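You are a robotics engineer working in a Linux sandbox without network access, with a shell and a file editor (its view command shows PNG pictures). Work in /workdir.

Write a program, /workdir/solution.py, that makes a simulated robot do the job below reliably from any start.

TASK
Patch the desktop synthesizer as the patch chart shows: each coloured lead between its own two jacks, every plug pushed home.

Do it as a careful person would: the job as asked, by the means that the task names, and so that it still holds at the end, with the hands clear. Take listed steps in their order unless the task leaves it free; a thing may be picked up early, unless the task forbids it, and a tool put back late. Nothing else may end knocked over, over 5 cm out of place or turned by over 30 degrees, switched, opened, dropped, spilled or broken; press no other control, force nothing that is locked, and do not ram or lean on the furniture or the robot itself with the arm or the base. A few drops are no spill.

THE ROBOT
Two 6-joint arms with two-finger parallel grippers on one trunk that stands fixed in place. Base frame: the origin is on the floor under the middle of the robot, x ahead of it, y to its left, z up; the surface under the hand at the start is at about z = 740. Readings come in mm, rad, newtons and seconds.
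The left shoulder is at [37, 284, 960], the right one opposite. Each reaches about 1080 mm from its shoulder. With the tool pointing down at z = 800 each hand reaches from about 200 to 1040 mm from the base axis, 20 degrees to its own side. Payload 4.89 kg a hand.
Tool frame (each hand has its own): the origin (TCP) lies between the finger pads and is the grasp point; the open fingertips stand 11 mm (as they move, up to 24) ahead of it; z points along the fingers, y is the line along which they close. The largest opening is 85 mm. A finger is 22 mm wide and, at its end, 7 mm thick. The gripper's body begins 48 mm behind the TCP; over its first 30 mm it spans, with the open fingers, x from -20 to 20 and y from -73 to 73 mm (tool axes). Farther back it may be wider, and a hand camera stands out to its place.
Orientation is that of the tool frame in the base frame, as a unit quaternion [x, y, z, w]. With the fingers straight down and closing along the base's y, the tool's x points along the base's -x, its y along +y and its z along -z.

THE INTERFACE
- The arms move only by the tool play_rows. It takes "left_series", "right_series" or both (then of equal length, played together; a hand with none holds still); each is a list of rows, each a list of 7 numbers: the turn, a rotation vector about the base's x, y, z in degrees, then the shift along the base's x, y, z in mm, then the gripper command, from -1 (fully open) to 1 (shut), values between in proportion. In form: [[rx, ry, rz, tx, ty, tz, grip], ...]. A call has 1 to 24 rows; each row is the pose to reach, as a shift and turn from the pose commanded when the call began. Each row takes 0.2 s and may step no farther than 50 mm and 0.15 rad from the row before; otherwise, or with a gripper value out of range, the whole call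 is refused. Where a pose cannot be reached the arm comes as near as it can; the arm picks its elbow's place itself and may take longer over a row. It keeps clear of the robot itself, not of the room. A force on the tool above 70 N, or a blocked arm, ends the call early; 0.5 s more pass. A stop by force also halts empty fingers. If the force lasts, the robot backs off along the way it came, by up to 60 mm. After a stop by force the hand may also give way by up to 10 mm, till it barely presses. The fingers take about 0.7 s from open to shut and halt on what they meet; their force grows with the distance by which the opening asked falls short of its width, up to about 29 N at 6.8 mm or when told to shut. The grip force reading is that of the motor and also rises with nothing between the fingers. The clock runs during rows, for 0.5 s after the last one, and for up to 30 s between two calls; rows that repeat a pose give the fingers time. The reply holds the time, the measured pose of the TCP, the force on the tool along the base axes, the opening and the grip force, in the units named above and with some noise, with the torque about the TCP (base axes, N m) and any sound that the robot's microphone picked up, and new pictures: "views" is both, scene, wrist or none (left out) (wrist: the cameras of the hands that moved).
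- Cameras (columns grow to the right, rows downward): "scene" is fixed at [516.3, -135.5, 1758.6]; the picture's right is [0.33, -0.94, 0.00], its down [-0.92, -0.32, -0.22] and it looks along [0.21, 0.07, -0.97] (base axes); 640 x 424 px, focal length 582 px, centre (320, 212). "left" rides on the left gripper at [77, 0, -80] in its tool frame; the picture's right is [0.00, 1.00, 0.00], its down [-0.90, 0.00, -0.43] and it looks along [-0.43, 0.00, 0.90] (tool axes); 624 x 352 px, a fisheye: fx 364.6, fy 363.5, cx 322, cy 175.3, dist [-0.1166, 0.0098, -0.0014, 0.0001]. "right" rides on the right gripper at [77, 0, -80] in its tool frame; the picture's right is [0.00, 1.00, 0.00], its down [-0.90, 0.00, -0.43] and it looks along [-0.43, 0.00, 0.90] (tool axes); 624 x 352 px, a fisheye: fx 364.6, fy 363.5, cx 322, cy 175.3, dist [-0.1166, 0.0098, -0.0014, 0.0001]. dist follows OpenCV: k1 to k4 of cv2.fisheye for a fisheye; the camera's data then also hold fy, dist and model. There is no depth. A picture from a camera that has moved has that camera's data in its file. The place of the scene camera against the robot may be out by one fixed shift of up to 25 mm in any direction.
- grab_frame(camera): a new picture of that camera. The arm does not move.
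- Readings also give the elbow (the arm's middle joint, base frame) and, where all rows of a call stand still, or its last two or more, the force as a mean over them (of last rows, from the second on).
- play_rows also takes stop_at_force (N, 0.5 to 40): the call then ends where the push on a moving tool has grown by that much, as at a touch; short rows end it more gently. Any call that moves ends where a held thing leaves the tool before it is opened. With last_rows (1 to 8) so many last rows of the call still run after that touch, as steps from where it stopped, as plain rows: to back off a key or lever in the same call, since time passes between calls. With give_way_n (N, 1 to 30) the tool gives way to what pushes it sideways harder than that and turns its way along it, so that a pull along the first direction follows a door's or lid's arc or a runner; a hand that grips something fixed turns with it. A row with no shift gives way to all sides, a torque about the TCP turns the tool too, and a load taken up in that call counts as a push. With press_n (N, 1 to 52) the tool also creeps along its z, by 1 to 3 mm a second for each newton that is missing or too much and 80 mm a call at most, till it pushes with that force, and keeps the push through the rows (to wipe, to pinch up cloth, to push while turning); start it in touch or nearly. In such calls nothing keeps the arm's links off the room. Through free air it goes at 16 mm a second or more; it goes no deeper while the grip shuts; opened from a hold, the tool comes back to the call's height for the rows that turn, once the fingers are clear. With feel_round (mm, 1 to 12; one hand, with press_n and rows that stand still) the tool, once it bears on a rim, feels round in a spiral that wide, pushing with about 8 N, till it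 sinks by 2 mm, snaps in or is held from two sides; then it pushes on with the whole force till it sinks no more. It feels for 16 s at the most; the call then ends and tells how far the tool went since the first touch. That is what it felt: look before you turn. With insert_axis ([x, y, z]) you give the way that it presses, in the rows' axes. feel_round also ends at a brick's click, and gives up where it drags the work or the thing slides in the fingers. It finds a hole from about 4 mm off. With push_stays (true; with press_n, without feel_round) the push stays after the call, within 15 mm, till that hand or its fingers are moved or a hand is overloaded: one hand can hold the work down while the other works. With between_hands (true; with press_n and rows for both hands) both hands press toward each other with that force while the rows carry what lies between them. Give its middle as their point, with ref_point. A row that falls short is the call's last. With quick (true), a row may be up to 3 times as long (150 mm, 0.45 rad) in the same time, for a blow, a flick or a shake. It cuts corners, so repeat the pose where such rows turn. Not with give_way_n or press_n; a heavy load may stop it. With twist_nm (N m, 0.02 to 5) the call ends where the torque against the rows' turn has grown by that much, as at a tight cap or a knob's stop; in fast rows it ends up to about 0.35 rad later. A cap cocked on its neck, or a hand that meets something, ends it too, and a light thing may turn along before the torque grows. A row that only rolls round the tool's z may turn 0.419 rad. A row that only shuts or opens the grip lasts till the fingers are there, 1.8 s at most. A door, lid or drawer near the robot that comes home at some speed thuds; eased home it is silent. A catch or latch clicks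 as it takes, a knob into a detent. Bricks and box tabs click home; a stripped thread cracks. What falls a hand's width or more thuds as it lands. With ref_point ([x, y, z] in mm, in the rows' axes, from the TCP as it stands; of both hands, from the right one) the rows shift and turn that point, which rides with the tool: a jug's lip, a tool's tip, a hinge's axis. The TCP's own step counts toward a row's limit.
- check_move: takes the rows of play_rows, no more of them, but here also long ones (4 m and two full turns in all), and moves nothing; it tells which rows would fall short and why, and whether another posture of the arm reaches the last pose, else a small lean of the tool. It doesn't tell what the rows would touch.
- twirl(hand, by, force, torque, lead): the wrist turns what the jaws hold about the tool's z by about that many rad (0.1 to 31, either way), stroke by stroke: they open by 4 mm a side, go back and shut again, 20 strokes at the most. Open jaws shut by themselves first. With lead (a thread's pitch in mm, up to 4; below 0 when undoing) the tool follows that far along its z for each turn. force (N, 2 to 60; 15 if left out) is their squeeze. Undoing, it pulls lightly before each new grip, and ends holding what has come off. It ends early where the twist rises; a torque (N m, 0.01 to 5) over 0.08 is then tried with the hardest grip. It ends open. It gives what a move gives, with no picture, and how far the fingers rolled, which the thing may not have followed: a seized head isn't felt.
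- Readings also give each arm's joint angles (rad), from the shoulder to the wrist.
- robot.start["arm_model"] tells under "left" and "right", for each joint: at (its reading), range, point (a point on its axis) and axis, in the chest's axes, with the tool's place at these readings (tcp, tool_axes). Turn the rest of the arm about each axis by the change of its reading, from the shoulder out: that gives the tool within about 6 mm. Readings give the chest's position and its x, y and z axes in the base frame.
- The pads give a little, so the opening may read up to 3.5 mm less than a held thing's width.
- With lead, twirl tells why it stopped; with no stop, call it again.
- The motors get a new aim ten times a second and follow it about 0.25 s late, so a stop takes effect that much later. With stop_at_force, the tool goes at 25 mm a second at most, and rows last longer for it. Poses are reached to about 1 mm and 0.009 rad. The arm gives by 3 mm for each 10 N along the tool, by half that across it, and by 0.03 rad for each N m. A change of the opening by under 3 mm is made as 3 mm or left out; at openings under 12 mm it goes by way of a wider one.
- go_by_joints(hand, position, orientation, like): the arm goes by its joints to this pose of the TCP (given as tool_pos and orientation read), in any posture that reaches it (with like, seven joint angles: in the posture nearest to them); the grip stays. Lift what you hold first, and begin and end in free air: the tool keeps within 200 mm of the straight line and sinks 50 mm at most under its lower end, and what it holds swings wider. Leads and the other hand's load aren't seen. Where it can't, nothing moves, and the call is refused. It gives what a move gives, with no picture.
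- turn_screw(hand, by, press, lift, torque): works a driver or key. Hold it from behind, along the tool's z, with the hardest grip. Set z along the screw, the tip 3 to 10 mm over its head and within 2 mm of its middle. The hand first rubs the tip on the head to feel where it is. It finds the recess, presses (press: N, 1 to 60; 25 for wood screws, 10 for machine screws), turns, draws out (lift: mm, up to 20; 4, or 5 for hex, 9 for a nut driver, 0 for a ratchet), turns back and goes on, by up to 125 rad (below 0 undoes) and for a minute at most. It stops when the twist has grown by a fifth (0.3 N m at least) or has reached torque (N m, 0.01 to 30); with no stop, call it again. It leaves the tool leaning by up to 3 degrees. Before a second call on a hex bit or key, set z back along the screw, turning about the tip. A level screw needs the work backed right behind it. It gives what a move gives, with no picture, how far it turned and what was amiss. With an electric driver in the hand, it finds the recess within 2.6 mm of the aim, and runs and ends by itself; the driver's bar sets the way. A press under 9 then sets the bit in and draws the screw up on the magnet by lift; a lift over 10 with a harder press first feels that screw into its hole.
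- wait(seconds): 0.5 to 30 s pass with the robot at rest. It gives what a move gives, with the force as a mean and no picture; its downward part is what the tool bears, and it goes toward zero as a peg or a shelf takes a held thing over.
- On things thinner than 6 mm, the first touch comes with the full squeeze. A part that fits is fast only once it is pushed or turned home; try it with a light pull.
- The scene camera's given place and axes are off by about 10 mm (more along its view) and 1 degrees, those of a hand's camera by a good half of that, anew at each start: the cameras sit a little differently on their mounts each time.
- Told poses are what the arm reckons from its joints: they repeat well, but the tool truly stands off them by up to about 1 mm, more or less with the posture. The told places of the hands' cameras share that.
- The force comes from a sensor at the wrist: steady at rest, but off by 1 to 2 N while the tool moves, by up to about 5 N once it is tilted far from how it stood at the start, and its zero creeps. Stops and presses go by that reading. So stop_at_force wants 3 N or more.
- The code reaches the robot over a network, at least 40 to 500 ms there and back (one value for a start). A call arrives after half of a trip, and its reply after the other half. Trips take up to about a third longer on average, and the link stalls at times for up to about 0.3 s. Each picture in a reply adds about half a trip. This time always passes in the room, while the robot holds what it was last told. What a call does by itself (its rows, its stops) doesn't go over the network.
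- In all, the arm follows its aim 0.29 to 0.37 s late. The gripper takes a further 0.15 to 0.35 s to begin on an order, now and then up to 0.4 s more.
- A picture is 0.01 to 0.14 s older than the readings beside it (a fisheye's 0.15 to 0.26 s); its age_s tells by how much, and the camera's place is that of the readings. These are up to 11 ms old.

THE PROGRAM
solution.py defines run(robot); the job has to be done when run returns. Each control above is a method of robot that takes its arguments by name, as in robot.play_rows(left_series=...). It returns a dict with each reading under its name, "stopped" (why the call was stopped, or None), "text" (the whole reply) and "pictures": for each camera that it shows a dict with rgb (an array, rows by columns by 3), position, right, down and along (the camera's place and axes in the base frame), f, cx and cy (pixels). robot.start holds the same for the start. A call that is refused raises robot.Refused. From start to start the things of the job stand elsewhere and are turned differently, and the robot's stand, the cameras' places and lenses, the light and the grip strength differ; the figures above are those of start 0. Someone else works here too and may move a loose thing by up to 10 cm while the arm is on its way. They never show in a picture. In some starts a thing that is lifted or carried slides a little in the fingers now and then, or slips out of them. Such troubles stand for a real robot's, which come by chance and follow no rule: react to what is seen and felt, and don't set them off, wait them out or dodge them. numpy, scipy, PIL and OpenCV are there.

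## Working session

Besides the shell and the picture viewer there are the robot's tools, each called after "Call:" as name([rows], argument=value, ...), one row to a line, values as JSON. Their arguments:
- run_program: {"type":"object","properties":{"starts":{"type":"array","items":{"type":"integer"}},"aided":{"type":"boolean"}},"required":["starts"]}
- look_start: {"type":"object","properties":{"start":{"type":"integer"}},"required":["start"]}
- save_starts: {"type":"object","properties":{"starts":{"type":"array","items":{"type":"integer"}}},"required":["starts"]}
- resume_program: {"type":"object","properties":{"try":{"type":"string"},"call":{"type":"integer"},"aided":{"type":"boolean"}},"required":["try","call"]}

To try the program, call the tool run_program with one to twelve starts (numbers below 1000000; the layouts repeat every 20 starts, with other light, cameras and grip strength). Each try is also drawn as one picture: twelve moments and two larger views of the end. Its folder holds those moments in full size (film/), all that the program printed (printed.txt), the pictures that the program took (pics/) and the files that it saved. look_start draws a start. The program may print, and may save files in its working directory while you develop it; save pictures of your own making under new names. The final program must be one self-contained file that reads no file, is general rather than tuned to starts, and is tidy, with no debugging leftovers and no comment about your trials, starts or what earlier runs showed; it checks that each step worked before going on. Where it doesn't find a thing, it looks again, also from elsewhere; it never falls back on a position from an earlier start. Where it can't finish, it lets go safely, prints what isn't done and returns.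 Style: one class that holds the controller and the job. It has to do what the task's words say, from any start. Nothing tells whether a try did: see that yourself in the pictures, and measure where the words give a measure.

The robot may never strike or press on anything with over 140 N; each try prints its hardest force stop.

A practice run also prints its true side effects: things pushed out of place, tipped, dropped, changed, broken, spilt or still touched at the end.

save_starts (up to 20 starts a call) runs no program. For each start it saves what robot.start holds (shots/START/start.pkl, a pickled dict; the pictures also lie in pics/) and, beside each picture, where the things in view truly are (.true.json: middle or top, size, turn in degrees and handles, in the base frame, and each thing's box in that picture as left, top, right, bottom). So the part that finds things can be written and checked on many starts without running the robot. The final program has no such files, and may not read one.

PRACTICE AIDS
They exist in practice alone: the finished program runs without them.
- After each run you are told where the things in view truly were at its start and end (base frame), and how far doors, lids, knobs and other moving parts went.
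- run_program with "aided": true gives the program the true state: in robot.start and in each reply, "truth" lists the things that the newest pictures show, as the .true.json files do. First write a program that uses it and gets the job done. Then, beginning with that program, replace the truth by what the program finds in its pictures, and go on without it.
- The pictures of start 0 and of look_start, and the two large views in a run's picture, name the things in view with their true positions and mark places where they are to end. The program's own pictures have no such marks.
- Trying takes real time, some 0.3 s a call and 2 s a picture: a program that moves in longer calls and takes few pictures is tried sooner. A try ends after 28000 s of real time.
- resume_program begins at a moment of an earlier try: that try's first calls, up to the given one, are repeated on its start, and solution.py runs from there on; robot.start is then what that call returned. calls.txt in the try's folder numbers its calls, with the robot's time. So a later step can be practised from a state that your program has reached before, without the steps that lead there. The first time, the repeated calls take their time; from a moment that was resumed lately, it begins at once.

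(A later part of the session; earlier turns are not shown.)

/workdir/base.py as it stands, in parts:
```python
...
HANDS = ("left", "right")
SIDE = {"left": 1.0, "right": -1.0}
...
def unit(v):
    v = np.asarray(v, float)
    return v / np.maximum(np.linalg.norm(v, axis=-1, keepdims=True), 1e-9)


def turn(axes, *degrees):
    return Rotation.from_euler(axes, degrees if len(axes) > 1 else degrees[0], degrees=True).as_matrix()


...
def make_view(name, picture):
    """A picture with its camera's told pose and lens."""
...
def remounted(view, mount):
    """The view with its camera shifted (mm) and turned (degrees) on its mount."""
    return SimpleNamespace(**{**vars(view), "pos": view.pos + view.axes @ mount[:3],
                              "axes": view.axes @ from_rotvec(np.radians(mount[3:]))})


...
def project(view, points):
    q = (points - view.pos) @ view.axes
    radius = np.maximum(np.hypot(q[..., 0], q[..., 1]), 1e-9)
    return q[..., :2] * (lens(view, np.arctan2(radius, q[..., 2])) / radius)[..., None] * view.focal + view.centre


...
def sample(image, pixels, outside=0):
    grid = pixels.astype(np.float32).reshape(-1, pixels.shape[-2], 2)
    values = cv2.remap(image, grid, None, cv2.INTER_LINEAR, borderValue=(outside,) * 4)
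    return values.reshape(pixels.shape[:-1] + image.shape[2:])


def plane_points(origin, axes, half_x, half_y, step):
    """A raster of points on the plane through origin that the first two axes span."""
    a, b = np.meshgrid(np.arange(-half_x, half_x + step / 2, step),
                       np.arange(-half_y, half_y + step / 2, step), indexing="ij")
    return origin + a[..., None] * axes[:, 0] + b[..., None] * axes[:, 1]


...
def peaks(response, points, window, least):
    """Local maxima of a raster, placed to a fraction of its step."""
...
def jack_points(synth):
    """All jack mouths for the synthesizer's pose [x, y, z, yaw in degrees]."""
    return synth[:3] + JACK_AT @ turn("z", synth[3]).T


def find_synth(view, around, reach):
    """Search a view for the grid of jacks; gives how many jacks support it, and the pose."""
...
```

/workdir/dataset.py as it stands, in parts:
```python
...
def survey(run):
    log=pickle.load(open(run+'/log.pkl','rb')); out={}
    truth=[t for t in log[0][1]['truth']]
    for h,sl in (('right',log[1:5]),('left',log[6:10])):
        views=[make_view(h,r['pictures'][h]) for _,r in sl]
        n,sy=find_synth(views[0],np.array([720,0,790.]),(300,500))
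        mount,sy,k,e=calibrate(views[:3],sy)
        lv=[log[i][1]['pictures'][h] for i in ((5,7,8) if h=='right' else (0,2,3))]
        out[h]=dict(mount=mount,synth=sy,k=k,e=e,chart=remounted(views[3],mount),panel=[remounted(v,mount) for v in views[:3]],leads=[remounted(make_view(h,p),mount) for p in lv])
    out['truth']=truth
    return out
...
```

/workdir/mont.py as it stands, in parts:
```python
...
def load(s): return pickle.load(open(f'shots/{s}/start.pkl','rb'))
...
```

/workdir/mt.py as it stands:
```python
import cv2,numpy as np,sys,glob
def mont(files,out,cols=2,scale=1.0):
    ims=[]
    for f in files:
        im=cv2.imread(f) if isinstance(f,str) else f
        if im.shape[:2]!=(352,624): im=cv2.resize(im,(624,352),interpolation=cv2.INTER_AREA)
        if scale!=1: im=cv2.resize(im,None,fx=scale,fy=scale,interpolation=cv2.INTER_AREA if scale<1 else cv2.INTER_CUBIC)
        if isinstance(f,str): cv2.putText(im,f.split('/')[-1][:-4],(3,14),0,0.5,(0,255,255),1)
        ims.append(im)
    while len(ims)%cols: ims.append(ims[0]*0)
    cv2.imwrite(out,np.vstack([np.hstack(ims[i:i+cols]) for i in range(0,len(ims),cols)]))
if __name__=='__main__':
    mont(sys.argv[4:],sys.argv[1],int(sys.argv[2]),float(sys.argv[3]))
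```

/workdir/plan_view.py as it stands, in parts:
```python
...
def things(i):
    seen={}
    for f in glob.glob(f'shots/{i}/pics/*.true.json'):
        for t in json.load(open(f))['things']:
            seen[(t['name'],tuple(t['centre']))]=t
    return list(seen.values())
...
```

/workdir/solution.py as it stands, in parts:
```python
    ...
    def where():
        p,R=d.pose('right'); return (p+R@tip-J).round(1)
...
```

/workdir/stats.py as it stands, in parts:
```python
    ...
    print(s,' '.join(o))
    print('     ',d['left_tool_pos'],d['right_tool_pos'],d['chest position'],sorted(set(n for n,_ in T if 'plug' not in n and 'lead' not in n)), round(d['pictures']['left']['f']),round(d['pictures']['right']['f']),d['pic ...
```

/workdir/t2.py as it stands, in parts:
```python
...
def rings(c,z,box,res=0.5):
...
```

View /workdir/tmp/a.png

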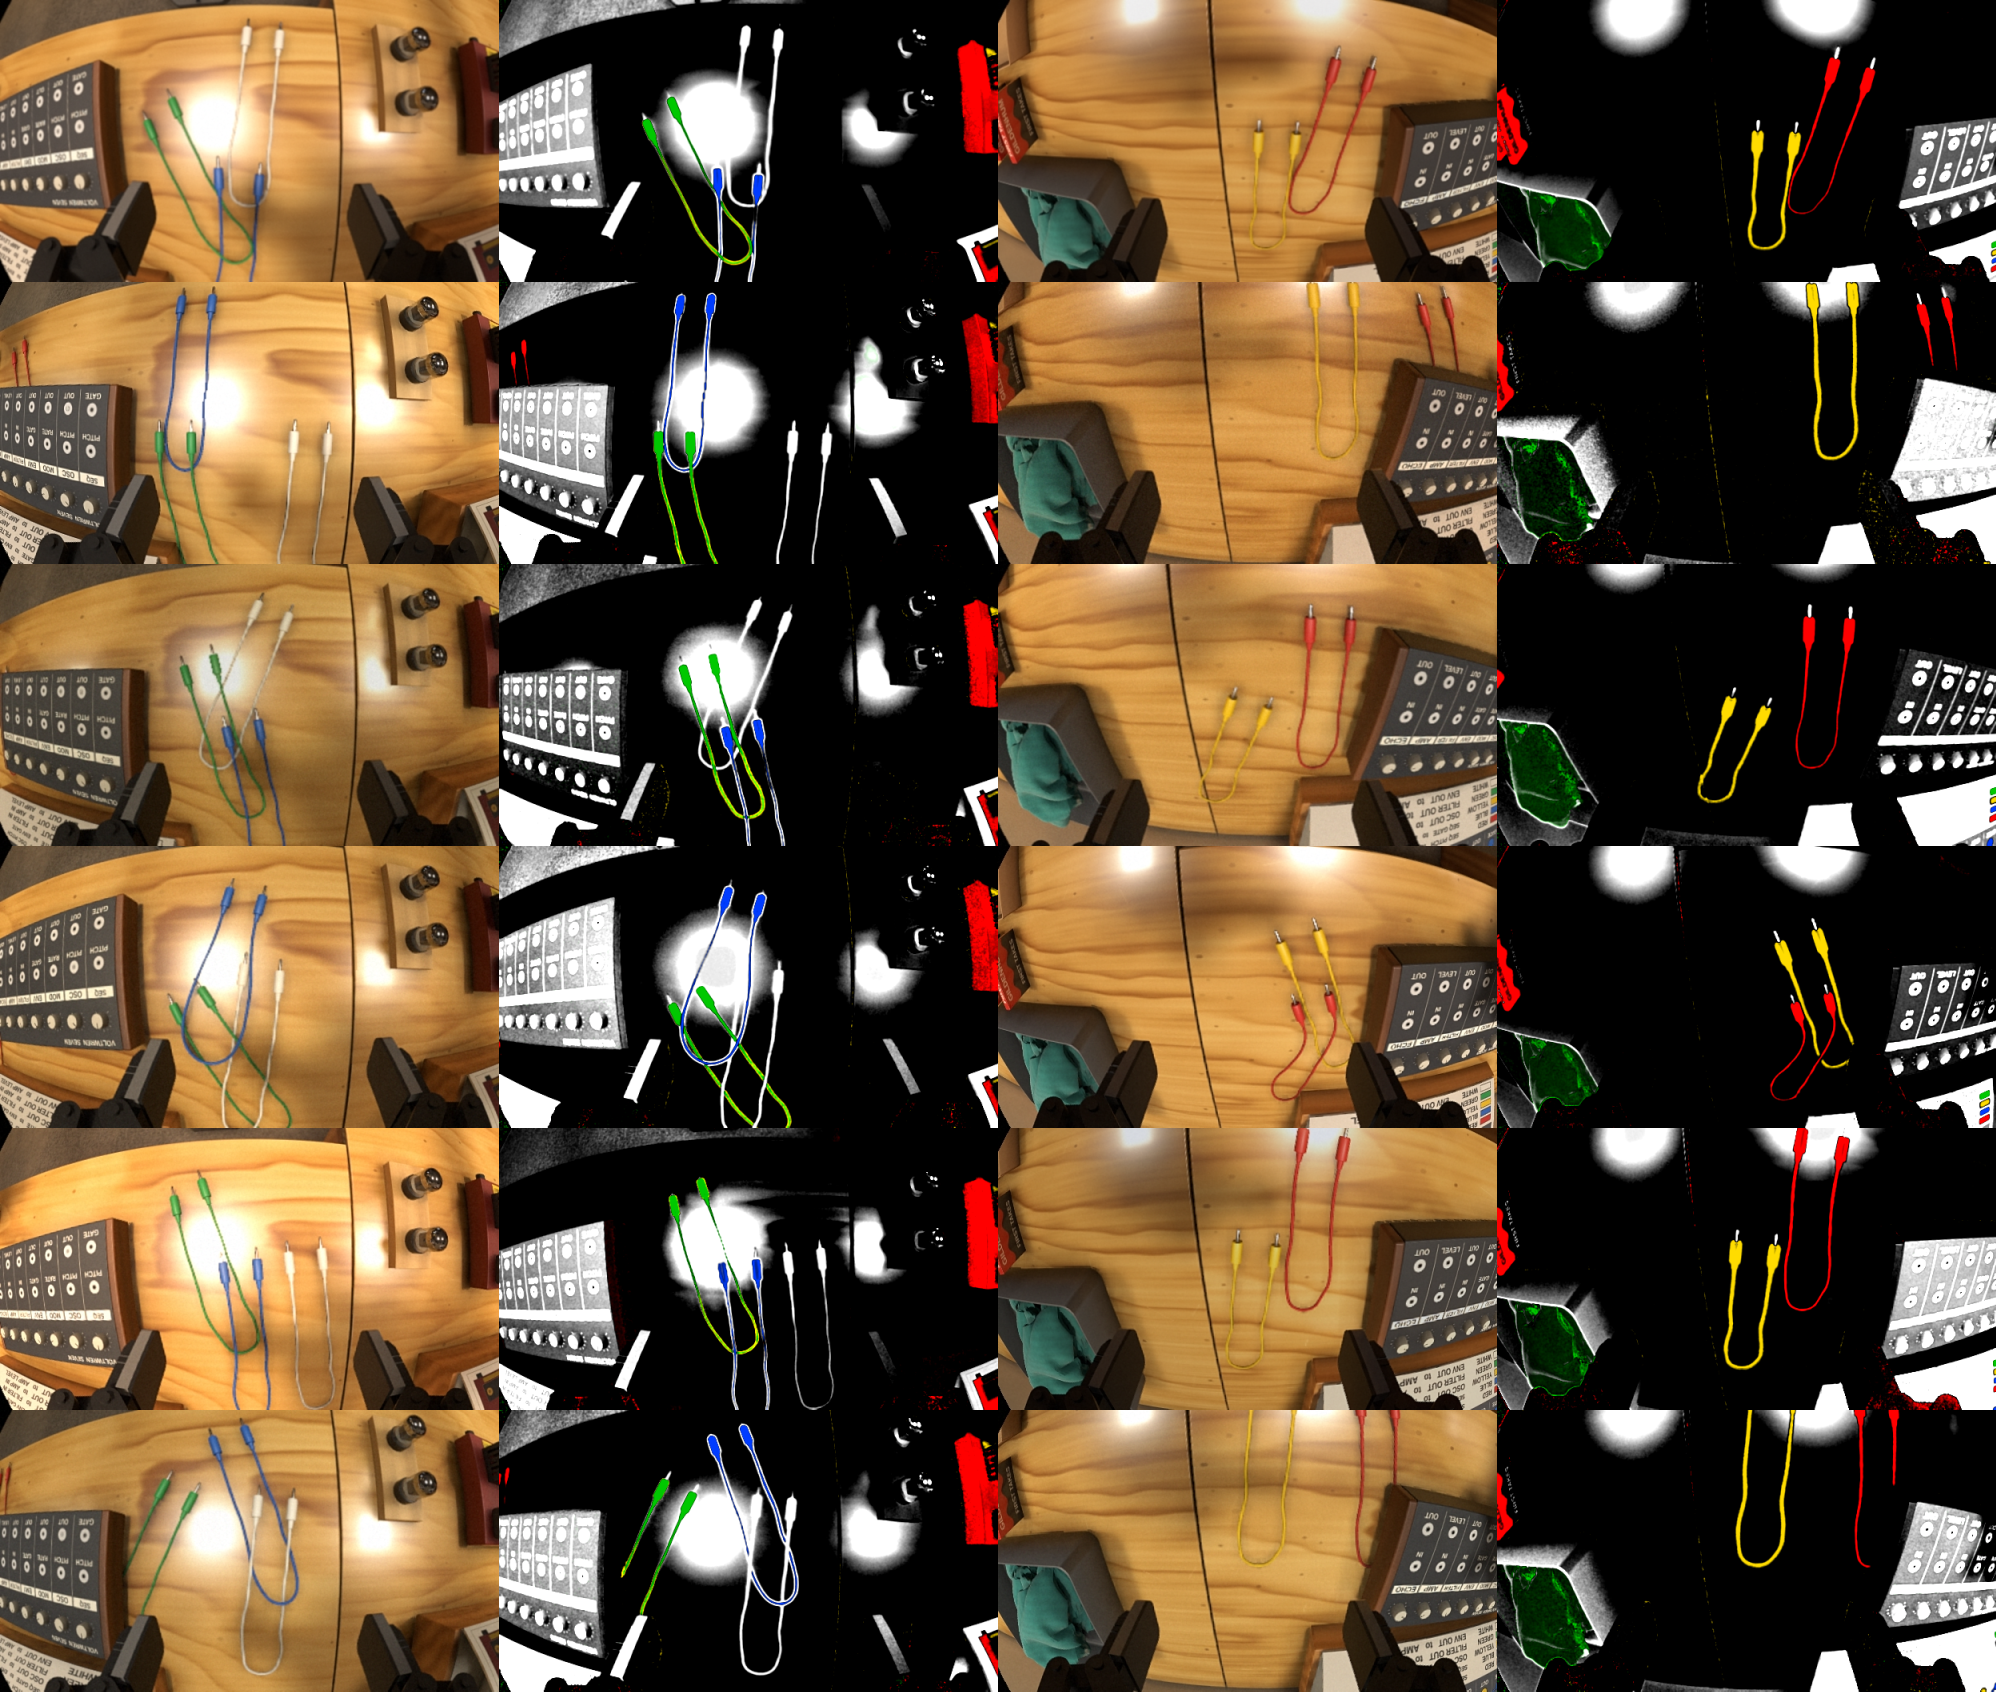

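```bash
cd /workdir; cat > vis.py <<'E'
from base import *
COLOURS=("red","blue","yellow","green","white")
PIN, BODY, BOOT, PLUG_RADIUS = 14.0, 24.0, 10.0, 5.9
SYNTH_HALF=np.array([90.0,162.0])

def ramp(value, zero, one):
    return np.clip((value - zero) / (one - zero), 0, 1)

def disc(radius):
    return cv2.getStructuringElement(cv2.MORPH_ELLIPSE, (2 * int(radius) + 1,) * 2)

def white_point(views, synth):
    """The camera's colour cast, taken from the unsaturated parts of the jack rings."""
    around = np.radians(np.arange(0, 360, 30))
    rims = jack_points(synth)[:, None] + 5.2 * np.stack([np.cos(around), np.sin(around), 0 * around], 1)
    colours = np.concatenate([sample(view.rgb, project(view, rims + [0, 0, 0])).reshape(-1, 3) for view in views]).astype(np.float32)
    colours = colours[(colours.max(1) < 250) & (colours.max(1) > 110)]
    return np.median(colours / colours[:, :1], axis=0)

def likeness(view, colour):
    """Per pixel, how much it has a lead's colour; NaN where that can't be told."""
    balanced = cv2.GaussianBlur(view.rgb.astype(np.float32), (0, 0), 0.6) / view.white
    r, g, b = np.moveaxis(balanced / np.percentile(balanced[..., 0], 85), 2, 0)
    total = r + g + b + 0.1
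    warm, lime = (r - g) / total, (g - b) / total
    if colour == "white":
        like = ramp(abs(warm) + abs(lime), 0.18, 0.06) * ramp(b, 0.4, 0.62)
        glare = cv2.morphologyEx((like > 0.3).astype(np.uint8), cv2.MORPH_OPEN, disc(view.scale * 11))
        like[cv2.dilate(glare, disc(view.scale * 4)) > 0] = np.nan
    else:
        like = {"red": ramp(warm - 1.2 * abs(lime), 0.02, 0.2),
                "blue": ramp(-lime - 0.3 * warm, 0.02, 0.18) * ramp(b - r, 0.08, 0.2),
                "green": ramp(np.minimum(-warm, 1.5 * lime), -0.02, 0.14),
                "yellow": ramp(lime - 0.7 * abs(warm), 0.11, 0.19)}[colour] * ramp(total, 0.2, 0.4)
    return like.astype(np.float32)

def outline_match(sights, shoulder, pin, step):
    """Seen and expected coverage round plug poses (arrays of shoulder points and pin directions), per view."""
    s, t = (a.ravel() for a in np.meshgrid(np.arange(-46, 9, step * 1.5), np.arange(-10, 10.1, step)))
    results = []
    for view, like in sights:
        ray = unit(shoulder - 15 * pin - view.pos)
        cosine = np.sum(ray * pin, -1, keepdims=True)
        sine = np.sqrt(np.maximum(1 - cosine ** 2, 0.04))
        points = shoulder[:, None] + s[:, None] * pin[:, None] + t[:, None] * unit(np.cross(pin, ray))[:, None]
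        cap = np.sqrt(np.maximum(PLUG_RADIUS ** 2 - t ** 2, 0)) * abs(cosine)
        body = np.minimum(PLUG_RADIUS - abs(t), (BODY / 2 - abs(s + BODY / 2)) * sine + cap)
        tail = np.minimum(np.interp(s, [-BODY - BOOT - 1, -BODY - BOOT, -BODY], [1.8, 2.4, 3.6]) - abs(t), -s - 12)
        seen = sample(like, project(view, points), np.nan)
        weight = np.isfinite(seen) * sine * np.interp(s, [-46, -34], [0.3, 1]) * ~((s > 0) & (abs(t) < 2.5) & (body < 0))
        results.append((np.nan_to_num(seen), ramp(np.maximum(body, tail), -0.6 * step, 0.6 * step), weight))
    return np.moveaxis(np.array(results), 0, 2)

def overlap(seen, expected, weight):
    return np.sum(np.minimum(seen, expected) * weight, (-2, -1)) / (np.sum(np.maximum(seen, expected) * weight, (-2, -1)) + 3)

def fit_plug(sights, shoulder, pin, floor):
    """Refine a plug's pose to its outlines."""
    def pose(x):
        direction = unit(pin + x[3:])
        return shoulder - 12 * pin + x[:3] + 12 * direction, direction

    def misfit(x):
        place, direction = pose(x)
        seen, expected, weight = outline_match(sights, place[None], direction[None], 1.0)
        ends = place[2] - floor - 6 - direction[2] * np.array([0, BODY])
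        return np.concatenate([((seen - expected) * np.sqrt(weight)).ravel(), [x[3:] @ pin], 0.02 * x[:3], np.minimum(ends, 0), 0.6*np.tanh(ends/1.5)])

    def slopes(x):
        return np.array([(misfit(x + d) - misfit(x - d)) / (2 * d.max()) for d in np.diag([0.4] * 3 + [0.02] * 3)]).T

    place, direction = pose(least_squares(misfit, np.zeros(6), slopes, x_scale=[1] * 3 + [0.05] * 3, max_nfev=15, xtol=1e-3).x)
    match = outline_match(sights, place[None], direction[None], 1.0)
    return SimpleNamespace(shoulder=place, pin=direction, middle=place - 12 * direction, score=overlap(*match)[0],
                           views=int(np.sum(overlap(*match[:, :, :, None]) > 0.5)), each=overlap(*match[:, :, :, None])[0].round(2))

def sphere(count):
    z = np.linspace(-1, 1, count)
    around = np.arange(count) * 2.39996
    return np.stack([np.sqrt(1 - z * z) * np.cos(around), np.sqrt(1 - z * z) * np.sin(around), z], 1)

def plug_candidates(sights, around, reach, table):
    """Points where the views agree on something as thick as a plug."""
    found = []
    points = plane_points(np.array([*around[:2], table + 6]), np.eye(3), *reach, 1.5)
    offsets = np.vstack([np.zeros(3), 3.5 * sphere(12)])
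    for view, like in sights:
        flat = np.nan_to_num(sample(like, project(view, points), np.nan))
        blobs, _ = peaks(cv2.GaussianBlur(flat, (0, 0), 2.8) - 0.7 * cv2.GaussianBlur(flat, (0, 0), 9), points, 11, 0.3)
        for blob in blobs:
            rise = np.arange(0, 110, 2.0)
            line = blob + rise[:, None] * (view.pos - blob) / (view.pos - blob)[2]
            fill = np.array([sample(other, project(eye, line[:, None] + offsets), np.nan).mean(1) for eye, other in sights])
            support = np.where(np.isnan(fill), 0.1, fill - 0.45).sum(0) + 0.15 * (rise == 0)
            if support.max() > 0.3:
                found.append((support.max(), line[support.argmax()]))
    kept = []
    for _, point in sorted(found, key=lambda item: -item[0]):
        if all(np.linalg.norm(point - other) > 13 for other in kept):
            kept.append(point)
    return kept

def orient_plug(sights, middle, table):
    """The plug pose about a point that fits the views best."""
    around = np.radians(np.arange(0, 360, 10))
    pins = np.tile(np.vstack([sphere(200), np.stack([np.cos(around), np.sin(around), 0 * around], 1)]), (3, 1))
    shoulders = middle + pins * np.repeat([8, 12, 16], len(pins) // 3)[:, None]
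    lowest = np.minimum(shoulders[:, 2] + PIN * pins[:, 2] - 2, shoulders[:, 2] - (BODY + BOOT) * pins[:, 2] - 2)
    score = overlap(*outline_match(sights, shoulders, pins, 2.0)) - 0.04 * np.maximum(table - 2 - lowest, 0) - 0.03 * abs(pins[:, 2])
    first = score.argmax()
    second = np.where(pins @ pins[first] < 0, score, -1).argmax()
    return max((fit_plug(sights, shoulders[i], pins[i], table) for i in (first, second)), key=lambda plug: plug.score)
E
cat > t8.py <<'E'
from vis import *
import pickle,time
from mt import mont
D=pickle.load(open('tmp/survey.pkl','rb'))
for run,o in D.items():
    for h in HANDS:
        w=white_point(o[h]['panel'],o[h]['synth'])
        for v in o[h]['leads']: v.white=w; v.scale=365/np.linalg.norm((v.pos[2]-746)/v.axes[2,2])
        for c in (('blue','green','white') if h=='left' else ('red','yellow')):
            t=time.time()
            S=[(v,likeness(v,c)) for v in o[h]['leads']]
            sy=o[h]['synth']
            C=plug_candidates(S,np.array([sy[0]-40,sy[1]+SIDE[h]*300]),(200,200),740)
            F=sorted([orient_plug(S,p,740) for p in C[:6]],key=lambda p:-p.score)
            T=[x for x in o['truth'] if x['name']==c+' mini plug']
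            print(run[5:],c,len(C),round(time.time()-t,1))
            for p in F[:4]:
                cen=p.shoulder-10*p.pin; tt=min(T,key=lambda x:np.linalg.norm(x['centre']-cen)) if T else None
                if tt is None: continue
                e=cen-tt['centre']
                print('    %.2f'%p.score,p.each,'along %.1f side %.1f z %.1f'%(e@p.pin,np.cross(p.pin,e)[2],e[2]),'dyaw %.0f'%((np.degrees(np.arctan2(p.pin[1],p.pin[0]))-tt['yaw']-90+180)%360-180),'el %.0f'%np.degrees(np.arcsin(p.pin[2])),tt['tilt'])
E
python3 t8.py
```

```text
008_start13 blue 2 0.8
    0.79 [0.78 0.79 0.78] along -1.3 side 1.1 z 2.3 dyaw -1 el 10 90
    0.75 [0.72 0.75 0.78] along -1.1 side 0.2 z 3.0 dyaw -2 el 14 90
008_start13 green 2 0.4
    0.86 [0.86 0.87 0.84] along -0.2 side 0.9 z 0.9 dyaw 1 el 1 90
    0.83 [0.76 0.85 0.85] along -0.2 side 0.8 z 0.8 dyaw 0 el 2 90
008_start13 white 7 1.7
    0.84 [0.89 0.78 0.84] along 0.3 side 1.1 z 1.2 dyaw 1 el -1 90
    0.71 [0.66 0.69 0.78] along 148.9 side 42.2 z 42.0 dyaw 120 el -41 90
    0.71 [0.88 0.43 0.82] along 1.4 side 0.4 z 6.0 dyaw 2 el 30 90
    0.45 [0.54 0.35 0.48] along -91.4 side 5.0 z -0.3 dyaw 3 el 6 90
008_start13 red 3 0.7
    0.93 [0.9  0.93 0.93] along -1.2 side -0.3 z 0.3 dyaw -1 el 1 90
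    0.92 [0.9  0.92 0.92] along -2.3 side -0.5 z 0.4 dyaw -1 el 0 90
    0.36 [0.3  0.4  0.38] along 61.1 side 0.4 z -0.7 dyaw 179 el -2 90
008_start13 yellow 9 1.9
    0.87 [0.84 0.87 0.89] along -1.5 side 0.1 z 2.0 dyaw -0 el 5 90
    0.81 [0.64 0.88 0.9 ] along -1.9 side -0.6 z 1.8 dyaw 0 el 3 90
    0.48 [0.48 0.33 0.58] along 14.6 side -0.6 z 58.6 dyaw 1 el 7 90
    0.43 [0.41 0.5  0.32] along -129.4 side 20.4 z 5.8 dyaw 7 el 34 90
008_start15 blue 4 1.4
    0.82 [0.79 0.85 0.  ] along 19.5 side -2.5 z 19.6 dyaw -77 el 79 90
    0.80 [0.8  0.67 0.  ] along 11.6 side 1.2 z 11.0 dyaw -169 el 52 90
    0.79 [0.74 0.88 0.  ] along -22.1 side 3.8 z 21.7 dyaw 104 el -75 90
    0.76 [0.78 0.61 0.02] along -10.3 side 3.8 z 11.0 dyaw 114 el -70 90
008_start15 green 2 0.6
    0.90 [0.9  0.87 0.89] along -2.0 side -0.9 z 2.4 dyaw -1 el 4 90
    0.89 [0.9  0.88 0.88] along -2.0 side -1.1 z 2.6 dyaw -1 el 4 90
008_start15 white 6 1.8
    0.80 [0.88 0.82 0.67] along -1.1 side -1.0 z 3.8 dyaw -0 el 6 90
    0.79 [0.82 0.82 0.72] along -1.5 side -1.1 z 3.1 dyaw 1 el 7 90
    0.72 [0.62 0.67 0.87] along 136.5 side -62.4 z 43.6 dyaw 127 el -40 90
    0.70 [0.86 0.63 0.65] along -135.3 side 44.0 z 54.2 dyaw -31 el 36 90
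008_start15 red 1 0.2
    0.89 [0.87 0.9  0.89] along -2.4 side -0.6 z -0.8 dyaw -2 el -0 90
008_start15 yellow 3 0.8
    0.88 [0.89 0.86 0.87] along -1.2 side -1.7 z -0.7 dyaw -1 el 2 90
    0.86 [0.9  0.79 0.86] along -0.6 side -0.7 z -0.7 dyaw -1 el -0 90
    0.32 [0.21 0.41 0.34] along 162.5 side -6.1 z -0.8 dyaw -177 el 5 90
008_start18 blue 2 0.7
    0.79 [0.82 0.78 0.74] along -1.2 side 0.5 z 1.2 dyaw -1 el 3 90
    0.74 [0.72 0.73 0.75] along -1.2 side 1.3 z 2.0 dyaw -3 el 11 90
008_start18 green 4 1.1
    0.86 [0.84 0.86 0.87] along -0.7 side 1.7 z 0.6 dyaw 2 el -3 89
    0.84 [0.77 0.85 0.88] along -0.3 side 1.1 z 1.6 dyaw -1 el 5 89
    0.44 [0.42 0.42 0.48] along 100.6 side -4.1 z -0.4 dyaw -176 el -2 89
    0.33 [0.31 0.34 0.33] along 119.0 side 15.5 z -0.8 dyaw 170 el -9 89
008_start18 white 10 1.6
    0.80 [0.87 0.71 0.81] along -1.2 side 0.6 z 1.9 dyaw -0 el 1 90
    0.78 [0.88 0.66 0.  ] along -1.5 side 0.8 z 2.6 dyaw -0 el 2 90
    0.75 [0.7  0.83 0.69] along 125.8 side 19.6 z 39.7 dyaw 134 el -43 90
    0.72 [0.63 0.71 0.9 ] along 185.9 side 78.0 z 42.0 dyaw 138 el -31 90
008_start18 red 2 0.4
    0.89 [0.85 0.89 0.91] along -1.2 side 1.0 z 0.8 dyaw 1 el 2 90
    0.86 [0.78 0.89 0.89] along -1.1 side 0.9 z 0.9 dyaw 1 el 2 90
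008_start18 yellow 10 1.8
    0.87 [0.87 0.83 0.88] along -0.3 side 1.4 z 3.5 dyaw 0 el 3 90
    0.87 [0.85 0.84 0.89] along 0.1 side 1.1 z 3.6 dyaw 1 el 4 90
    0.45 [0.44 0.44 0.45] along 57.2 side -1.6 z -0.1 dyaw 180 el -7 90
    0.44 [0.36 0.58 0.44] along -112.8 side 17.4 z 6.9 dyaw 6 el 34 90
008_start3 blue 2 0.5
    0.77 [0.76 0.76 0.78] along -0.6 side -0.2 z 1.8 dyaw -1 el 5 90
    0.77 [0.76 0.74 0.79] along -0.1 side -0.6 z 0.4 dyaw 1 el 0 90
008_start3 green 2 0.5
    0.87 [0.84 0.85 0.89] along -0.8 side -0.6 z 1.3 dyaw -0 el 1 88
    0.69 [0.71 0.69 0.65] along -0.5 side 0.3 z 0.7 dyaw -2 el 4 90
008_start3 white 6 1.7
    0.82 [0.79 0.83 0.82] along -1.4 side -0.5 z 2.9 dyaw -0 el 9 90
    0.78 [0.   0.79 0.78] along -2.0 side -0.2 z 2.2 dyaw 0 el 6 90
    0.71 [0.66 0.71 0.8 ] along -137.8 side 4.2 z 46.8 dyaw -72 el 16 90
    0.41 [0.49 0.01 0.51] along -28.3 side 6.1 z 27.3 dyaw 170 el -56 90
008_start3 red 6 1.7
    0.90 [0.9  0.9  0.88] along -1.7 side -1.6 z -0.4 dyaw 0 el 2 90
    0.90 [0.9  0.89 0.88] along -1.4 side -1.4 z -0.2 dyaw 1 el 3 90
    0.48 [0.52 0.44 0.46] along -14.0 side 1.7 z 4.5 dyaw 5 el 23 90
    0.39 [0.42 0.36 0.37] along 149.6 side 47.3 z -1.4 dyaw 151 el -6 90
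008_start3 yellow 3 0.8
    0.82 [0.69 0.89 0.87] along -0.2 side -1.0 z 0.7 dyaw 1 el 4 90
    0.79 [0.6  0.89 0.87] along -1.0 side -1.7 z 0.5 dyaw 0 el 3 90
    0.35 [0.34 0.36 0.35] along 148.6 side 16.1 z -1.8 dyaw 173 el -2 90
008_start4 blue 2 0.6
    0.78 [0.76 0.75 0.79] along 0.3 side 1.0 z 2.5 dyaw -1 el 11 90
    0.75 [0.71 0.76 0.78] along -0.8 side 0.4 z 1.0 dyaw -1 el 2 89
008_start4 green 3 0.8
    0.87 [0.81 0.89 0.88] along -0.1 side -0.5 z 1.6 dyaw -1 el 3 90
    0.84 [0.76 0.86 0.88] along -0.6 side -0.3 z 1.5 dyaw -1 el 4 90
    0.35 [0.36 0.33 0.37] along -105.1 side -3.8 z -0.0 dyaw -2 el 4 90
008_start4 white 8 1.8
    0.86 [0.87 0.82 0.88] along -0.2 side 1.5 z 2.3 dyaw 1 el 8 90
    0.84 [0.84 0.81 0.85] along 0.8 side 1.0 z 3.2 dyaw -0 el 8 90
    0.39 [0.35 0.45 0.38] along 80.9 side -0.3 z -1.2 dyaw 179 el -3 90
    0.38 [0.34 0.62 0.22] along -149.6 side 44.9 z 7.0 dyaw -10 el 35 90
008_start4 red 3 0.7
    0.92 [0.9  0.92 0.92] along -0.9 side -0.6 z -0.5 dyaw -0 el 4 90
    0.92 [0.9  0.92 0.92] along -0.8 side -1.3 z -1.0 dyaw -0 el 2 90
    0.40 [0.38 0.41 0.4 ] along -42.3 side 5.6 z 0.2 dyaw 8 el 10 90
008_start4 yellow 6 1.7
    0.84 [0.78 0.88 0.83] along -1.3 side -0.9 z -0.2 dyaw -1 el 2 90
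    0.78 [0.58 0.88 0.86] along -1.6 side -0.5 z -0.1 dyaw -1 el 2 90
    0.41 [0.44 0.42 0.35] along 149.2 side -16.8 z -1.8 dyaw -172 el -3 90
    0.40 [0.37 0.55 0.3 ] along -110.7 side 10.6 z 6.6 dyaw 3 el 39 90
008_start9 blue 3 0.7
    0.82 [0.8  0.83 0.  ] along 10.7 side 1.0 z 13.1 dyaw 17 el 73 90
    0.79 [0.77 0.8  0.79] along 0.0 side 1.3 z -0.4 dyaw 0 el -2 90
    0.79 [0.76 0.82 0.49] along 0.7 side 0.3 z -0.4 dyaw 0 el -1 90
008_start9 green 3 0.7
    0.88 [0.86 0.88 0.89] along -2.4 side 0.0 z 1.3 dyaw 0 el 1 90
    0.87 [0.82 0.87 0.89] along -2.5 side 0.2 z 1.3 dyaw 0 el 3 90
    0.29 [0.25 0.29 0.33] along 105.3 side 3.7 z -1.2 dyaw 178 el -3 90
008_start9 white 10 1.7
    0.73 [0.84 0.63 0.26] along -0.2 side 0.9 z 2.9 dyaw 1 el -1 89
    0.63 [0.2  0.77 0.58] along -1.0 side 0.3 z 6.1 dyaw 0 el 9 88
    0.55 [0.12 0.7  0.5 ] along 1.9 side -0.6 z 2.0 dyaw -2 el -7 88
    0.51 [0.47 0.48 0.55] along -108.4 side 143.1 z 48.4 dyaw -28 el 17 88
008_start9 red 6 1.7
    0.87 [0.87 0.8  0.91] along -1.3 side 1.4 z 0.1 dyaw 1 el 2 90
    0.86 [0.86 0.77 0.9 ] along -0.5 side 2.3 z 0.6 dyaw 3 el 4 90
    0.68 [0.85 0.61 0.27] along -15.3 side -1.4 z 13.4 dyaw -76 el -67 90
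    0.42 [0.43 0.41 0.4 ] along -42.0 side 3.0 z -0.5 dyaw 2 el 5 90
008_start9 yellow 4 0.7
    0.91 [0.91 0.   0.  ] along 7.2 side -1.5 z 3.2 dyaw 179 el 13 90
    0.90 [0.91 0.   0.  ] along 9.6 side -1.2 z 4.9 dyaw -179 el 19 90
    0.37 [0.39 0.28 0.44] along -36.2 side 2.3 z -0.7 dyaw 1 el 2 90
    0.35 [0.3  0.41 0.34] along -153.3 side 10.3 z 0.5 dyaw 2 el 10 90
```

```bash
cd /workdir; cat > t9.py <<'E'
from vis import *
from plan_view import things
import pickle
for i in range(20):
    s=pickle.load(open(f'shots/{i}/start.pkl','rb'))
    n,sy=max((find_synth(make_view(c,p),np.array([720,0,790.]),(300,500)) for c,p in s['pictures'].items()),key=lambda x:x[0])
    out=[]
    for t in things(i):
        if 'plug' in t['name']:
            q=(np.array(t['centre'])-sy[:3])@turn('z',sy[3]); d=np.linalg.norm(np.maximum(abs(q[:2])-SYNTH_HALF,0))
            if d<75: out.append('%s%d'%(t['name'][0],d))
    v=[t['centre'] for t in things(i) if t['name']=='valve']
    print(i,np.round(s['chest position']),np.round(s['chest axes'][0],3),sy.round(),v,' '.join(out))
print({t['name'] for i in range(20) for t in things(i)})
D=pickle.load(open('tmp/survey.pkl','rb'))
ims=[]
for run in ('runs/008_start3','runs/008_start15'):
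  o=D[run]
  s=pickle.load(open('shots/%s/start.pkl'%run.split('start')[1],'rb'))
  pts=plane_points(np.array([800,0,740.]),np.diag([-1,-1,1.]),450,950,2)
  im=sum(sample(s['pictures'][h]['rgb'],project(remounted(make_view(h,s['pictures'][h]),o[h]['mount']),pts))*((pts[...,1:2]-o[h]['synth'][1])*SIDE[h]>0) for h in HANDS).astype(np.uint8)[...,::-1].copy()
  for y in range(-900,901,100): cv2.putText(im,str(y),(int((950-y)/2)-12,445),0,0.4,(0,255,255)); cv2.line(im,(int((950-y)/2),0),(int((950-y)/2),430),(255,255,255),1)
  for x in range(400,1201,100): cv2.putText(im,str(x),(0,int((1250-x)/2)),0,0.4,(0,255,255))
  ims.append(im)
cv2.imwrite('tmp/a.png',np.vstack(ims))
E
python3 t9.py
```

```text
0 [ -0.  -0. 960.] [1. 0. 0.] [ 755. -158.  790.    4.] [[611.0, 370.0, 791.0]] r29 r64 g47
1 [  0.  -0. 960.] [1. 0. 0.] [747. -16. 790.   0.] [[611.0, 520.0, 791.0]] r30 r70 g73 g34
2 [  0.  -0. 960.] [1. 0. 0.] [633.  62. 790.   9.] [[581.0, 570.0, 791.0]] y52
3 [  0.   0. 960.] [1. 0. 0.] [705. -79. 790.   4.] [[631.0, 420.0, 791.0]] r56 g43
4 [ -0.   0. 960.] [1. 0. 0.] [ 801. -140.  790.    4.] [[661.0, 370.0, 791.0]] g56
5 [  0.  -0. 960.] [1. 0. 0.] [ 809. -146.  790.    3.] [[661.0, 370.0, 791.0]] r46
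6 [  0.  -0. 960.] [1. 0. 0.] [761. -37. 790.  -1.] [[611.0, 470.0, 791.0]] r55 g60 g24
7 [ -0.  -0. 960.] [1. 0. 0.] [ 771. -102.  790.   -5.] [[611.0, 420.0, 791.0]] r52
8 [ -0.  -0. 960.] [1. 0. 0.] [ 821. -106.  790.    9.] [[661.0, 420.0, 791.0]] 
9 [  0.  -0. 960.] [1. 0. 0.] [775.  30. 790.  -2.] [[611.0, 520.0, 791.0]] g66 g35
10 [  0.   0. 960.] [1. 0. 0.] [651. -34. 790.   0.] [[581.0, 470.0, 791.0]] r59 y69 g65 g26
11 [  0.  -0. 960.] [1. 0. 0.] [631. -10. 790.   1.] [[581.0, 520.0, 791.0]] r40 y56 g47
12 [ -0.   0. 960.] [1. 0. 0.] [744. -83. 790.  -4.] [[681.0, 470.0, 791.0]] r17 r57
13 [ -0.  -0. 960.] [1. 0. 0.] [791. -74. 790.   8.] [[661.0, 420.0, 791.0]] r68 g56 g21
14 [  0.   0. 960.] [1. 0. 0.] [662. -63. 790.   9.] [[561.0, 470.0, 791.0]] r56 b64 y68
15 [ -0.  -0. 960.] [1. 0. 0.] [ 716. -138.  790.   -3.] [] r56 r39 g72 g32
16 [ -0.   0. 960.] [1. 0. 0.] [ 744. -131.  790.   -6.] [] r19 r59 y72 g56
17 [ -0.  -0. 960.] [1. 0. 0.] [705.  11. 790.  -8.] [] r50 r48 g68 g30
18 [  0.   0. 960.] [1. 0. 0.] [833. -98. 790.  -3.] [[661.0, 420.0, 791.0]] r33 r73 g56
19 [  0.   0. 960.] [1. 0. 0.] [787. -80. 790. -15.] [] g45 g5
{'blue synth lead', 'red synth lead', 'desktop synthesizer', 'yellow mini plug', 'blue mini plug', 'green synth lead', 'red mini plug', 'white synth lead', 'white mini plug', 'valve', 'green mini plug', 'yellow synth lead'}
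```

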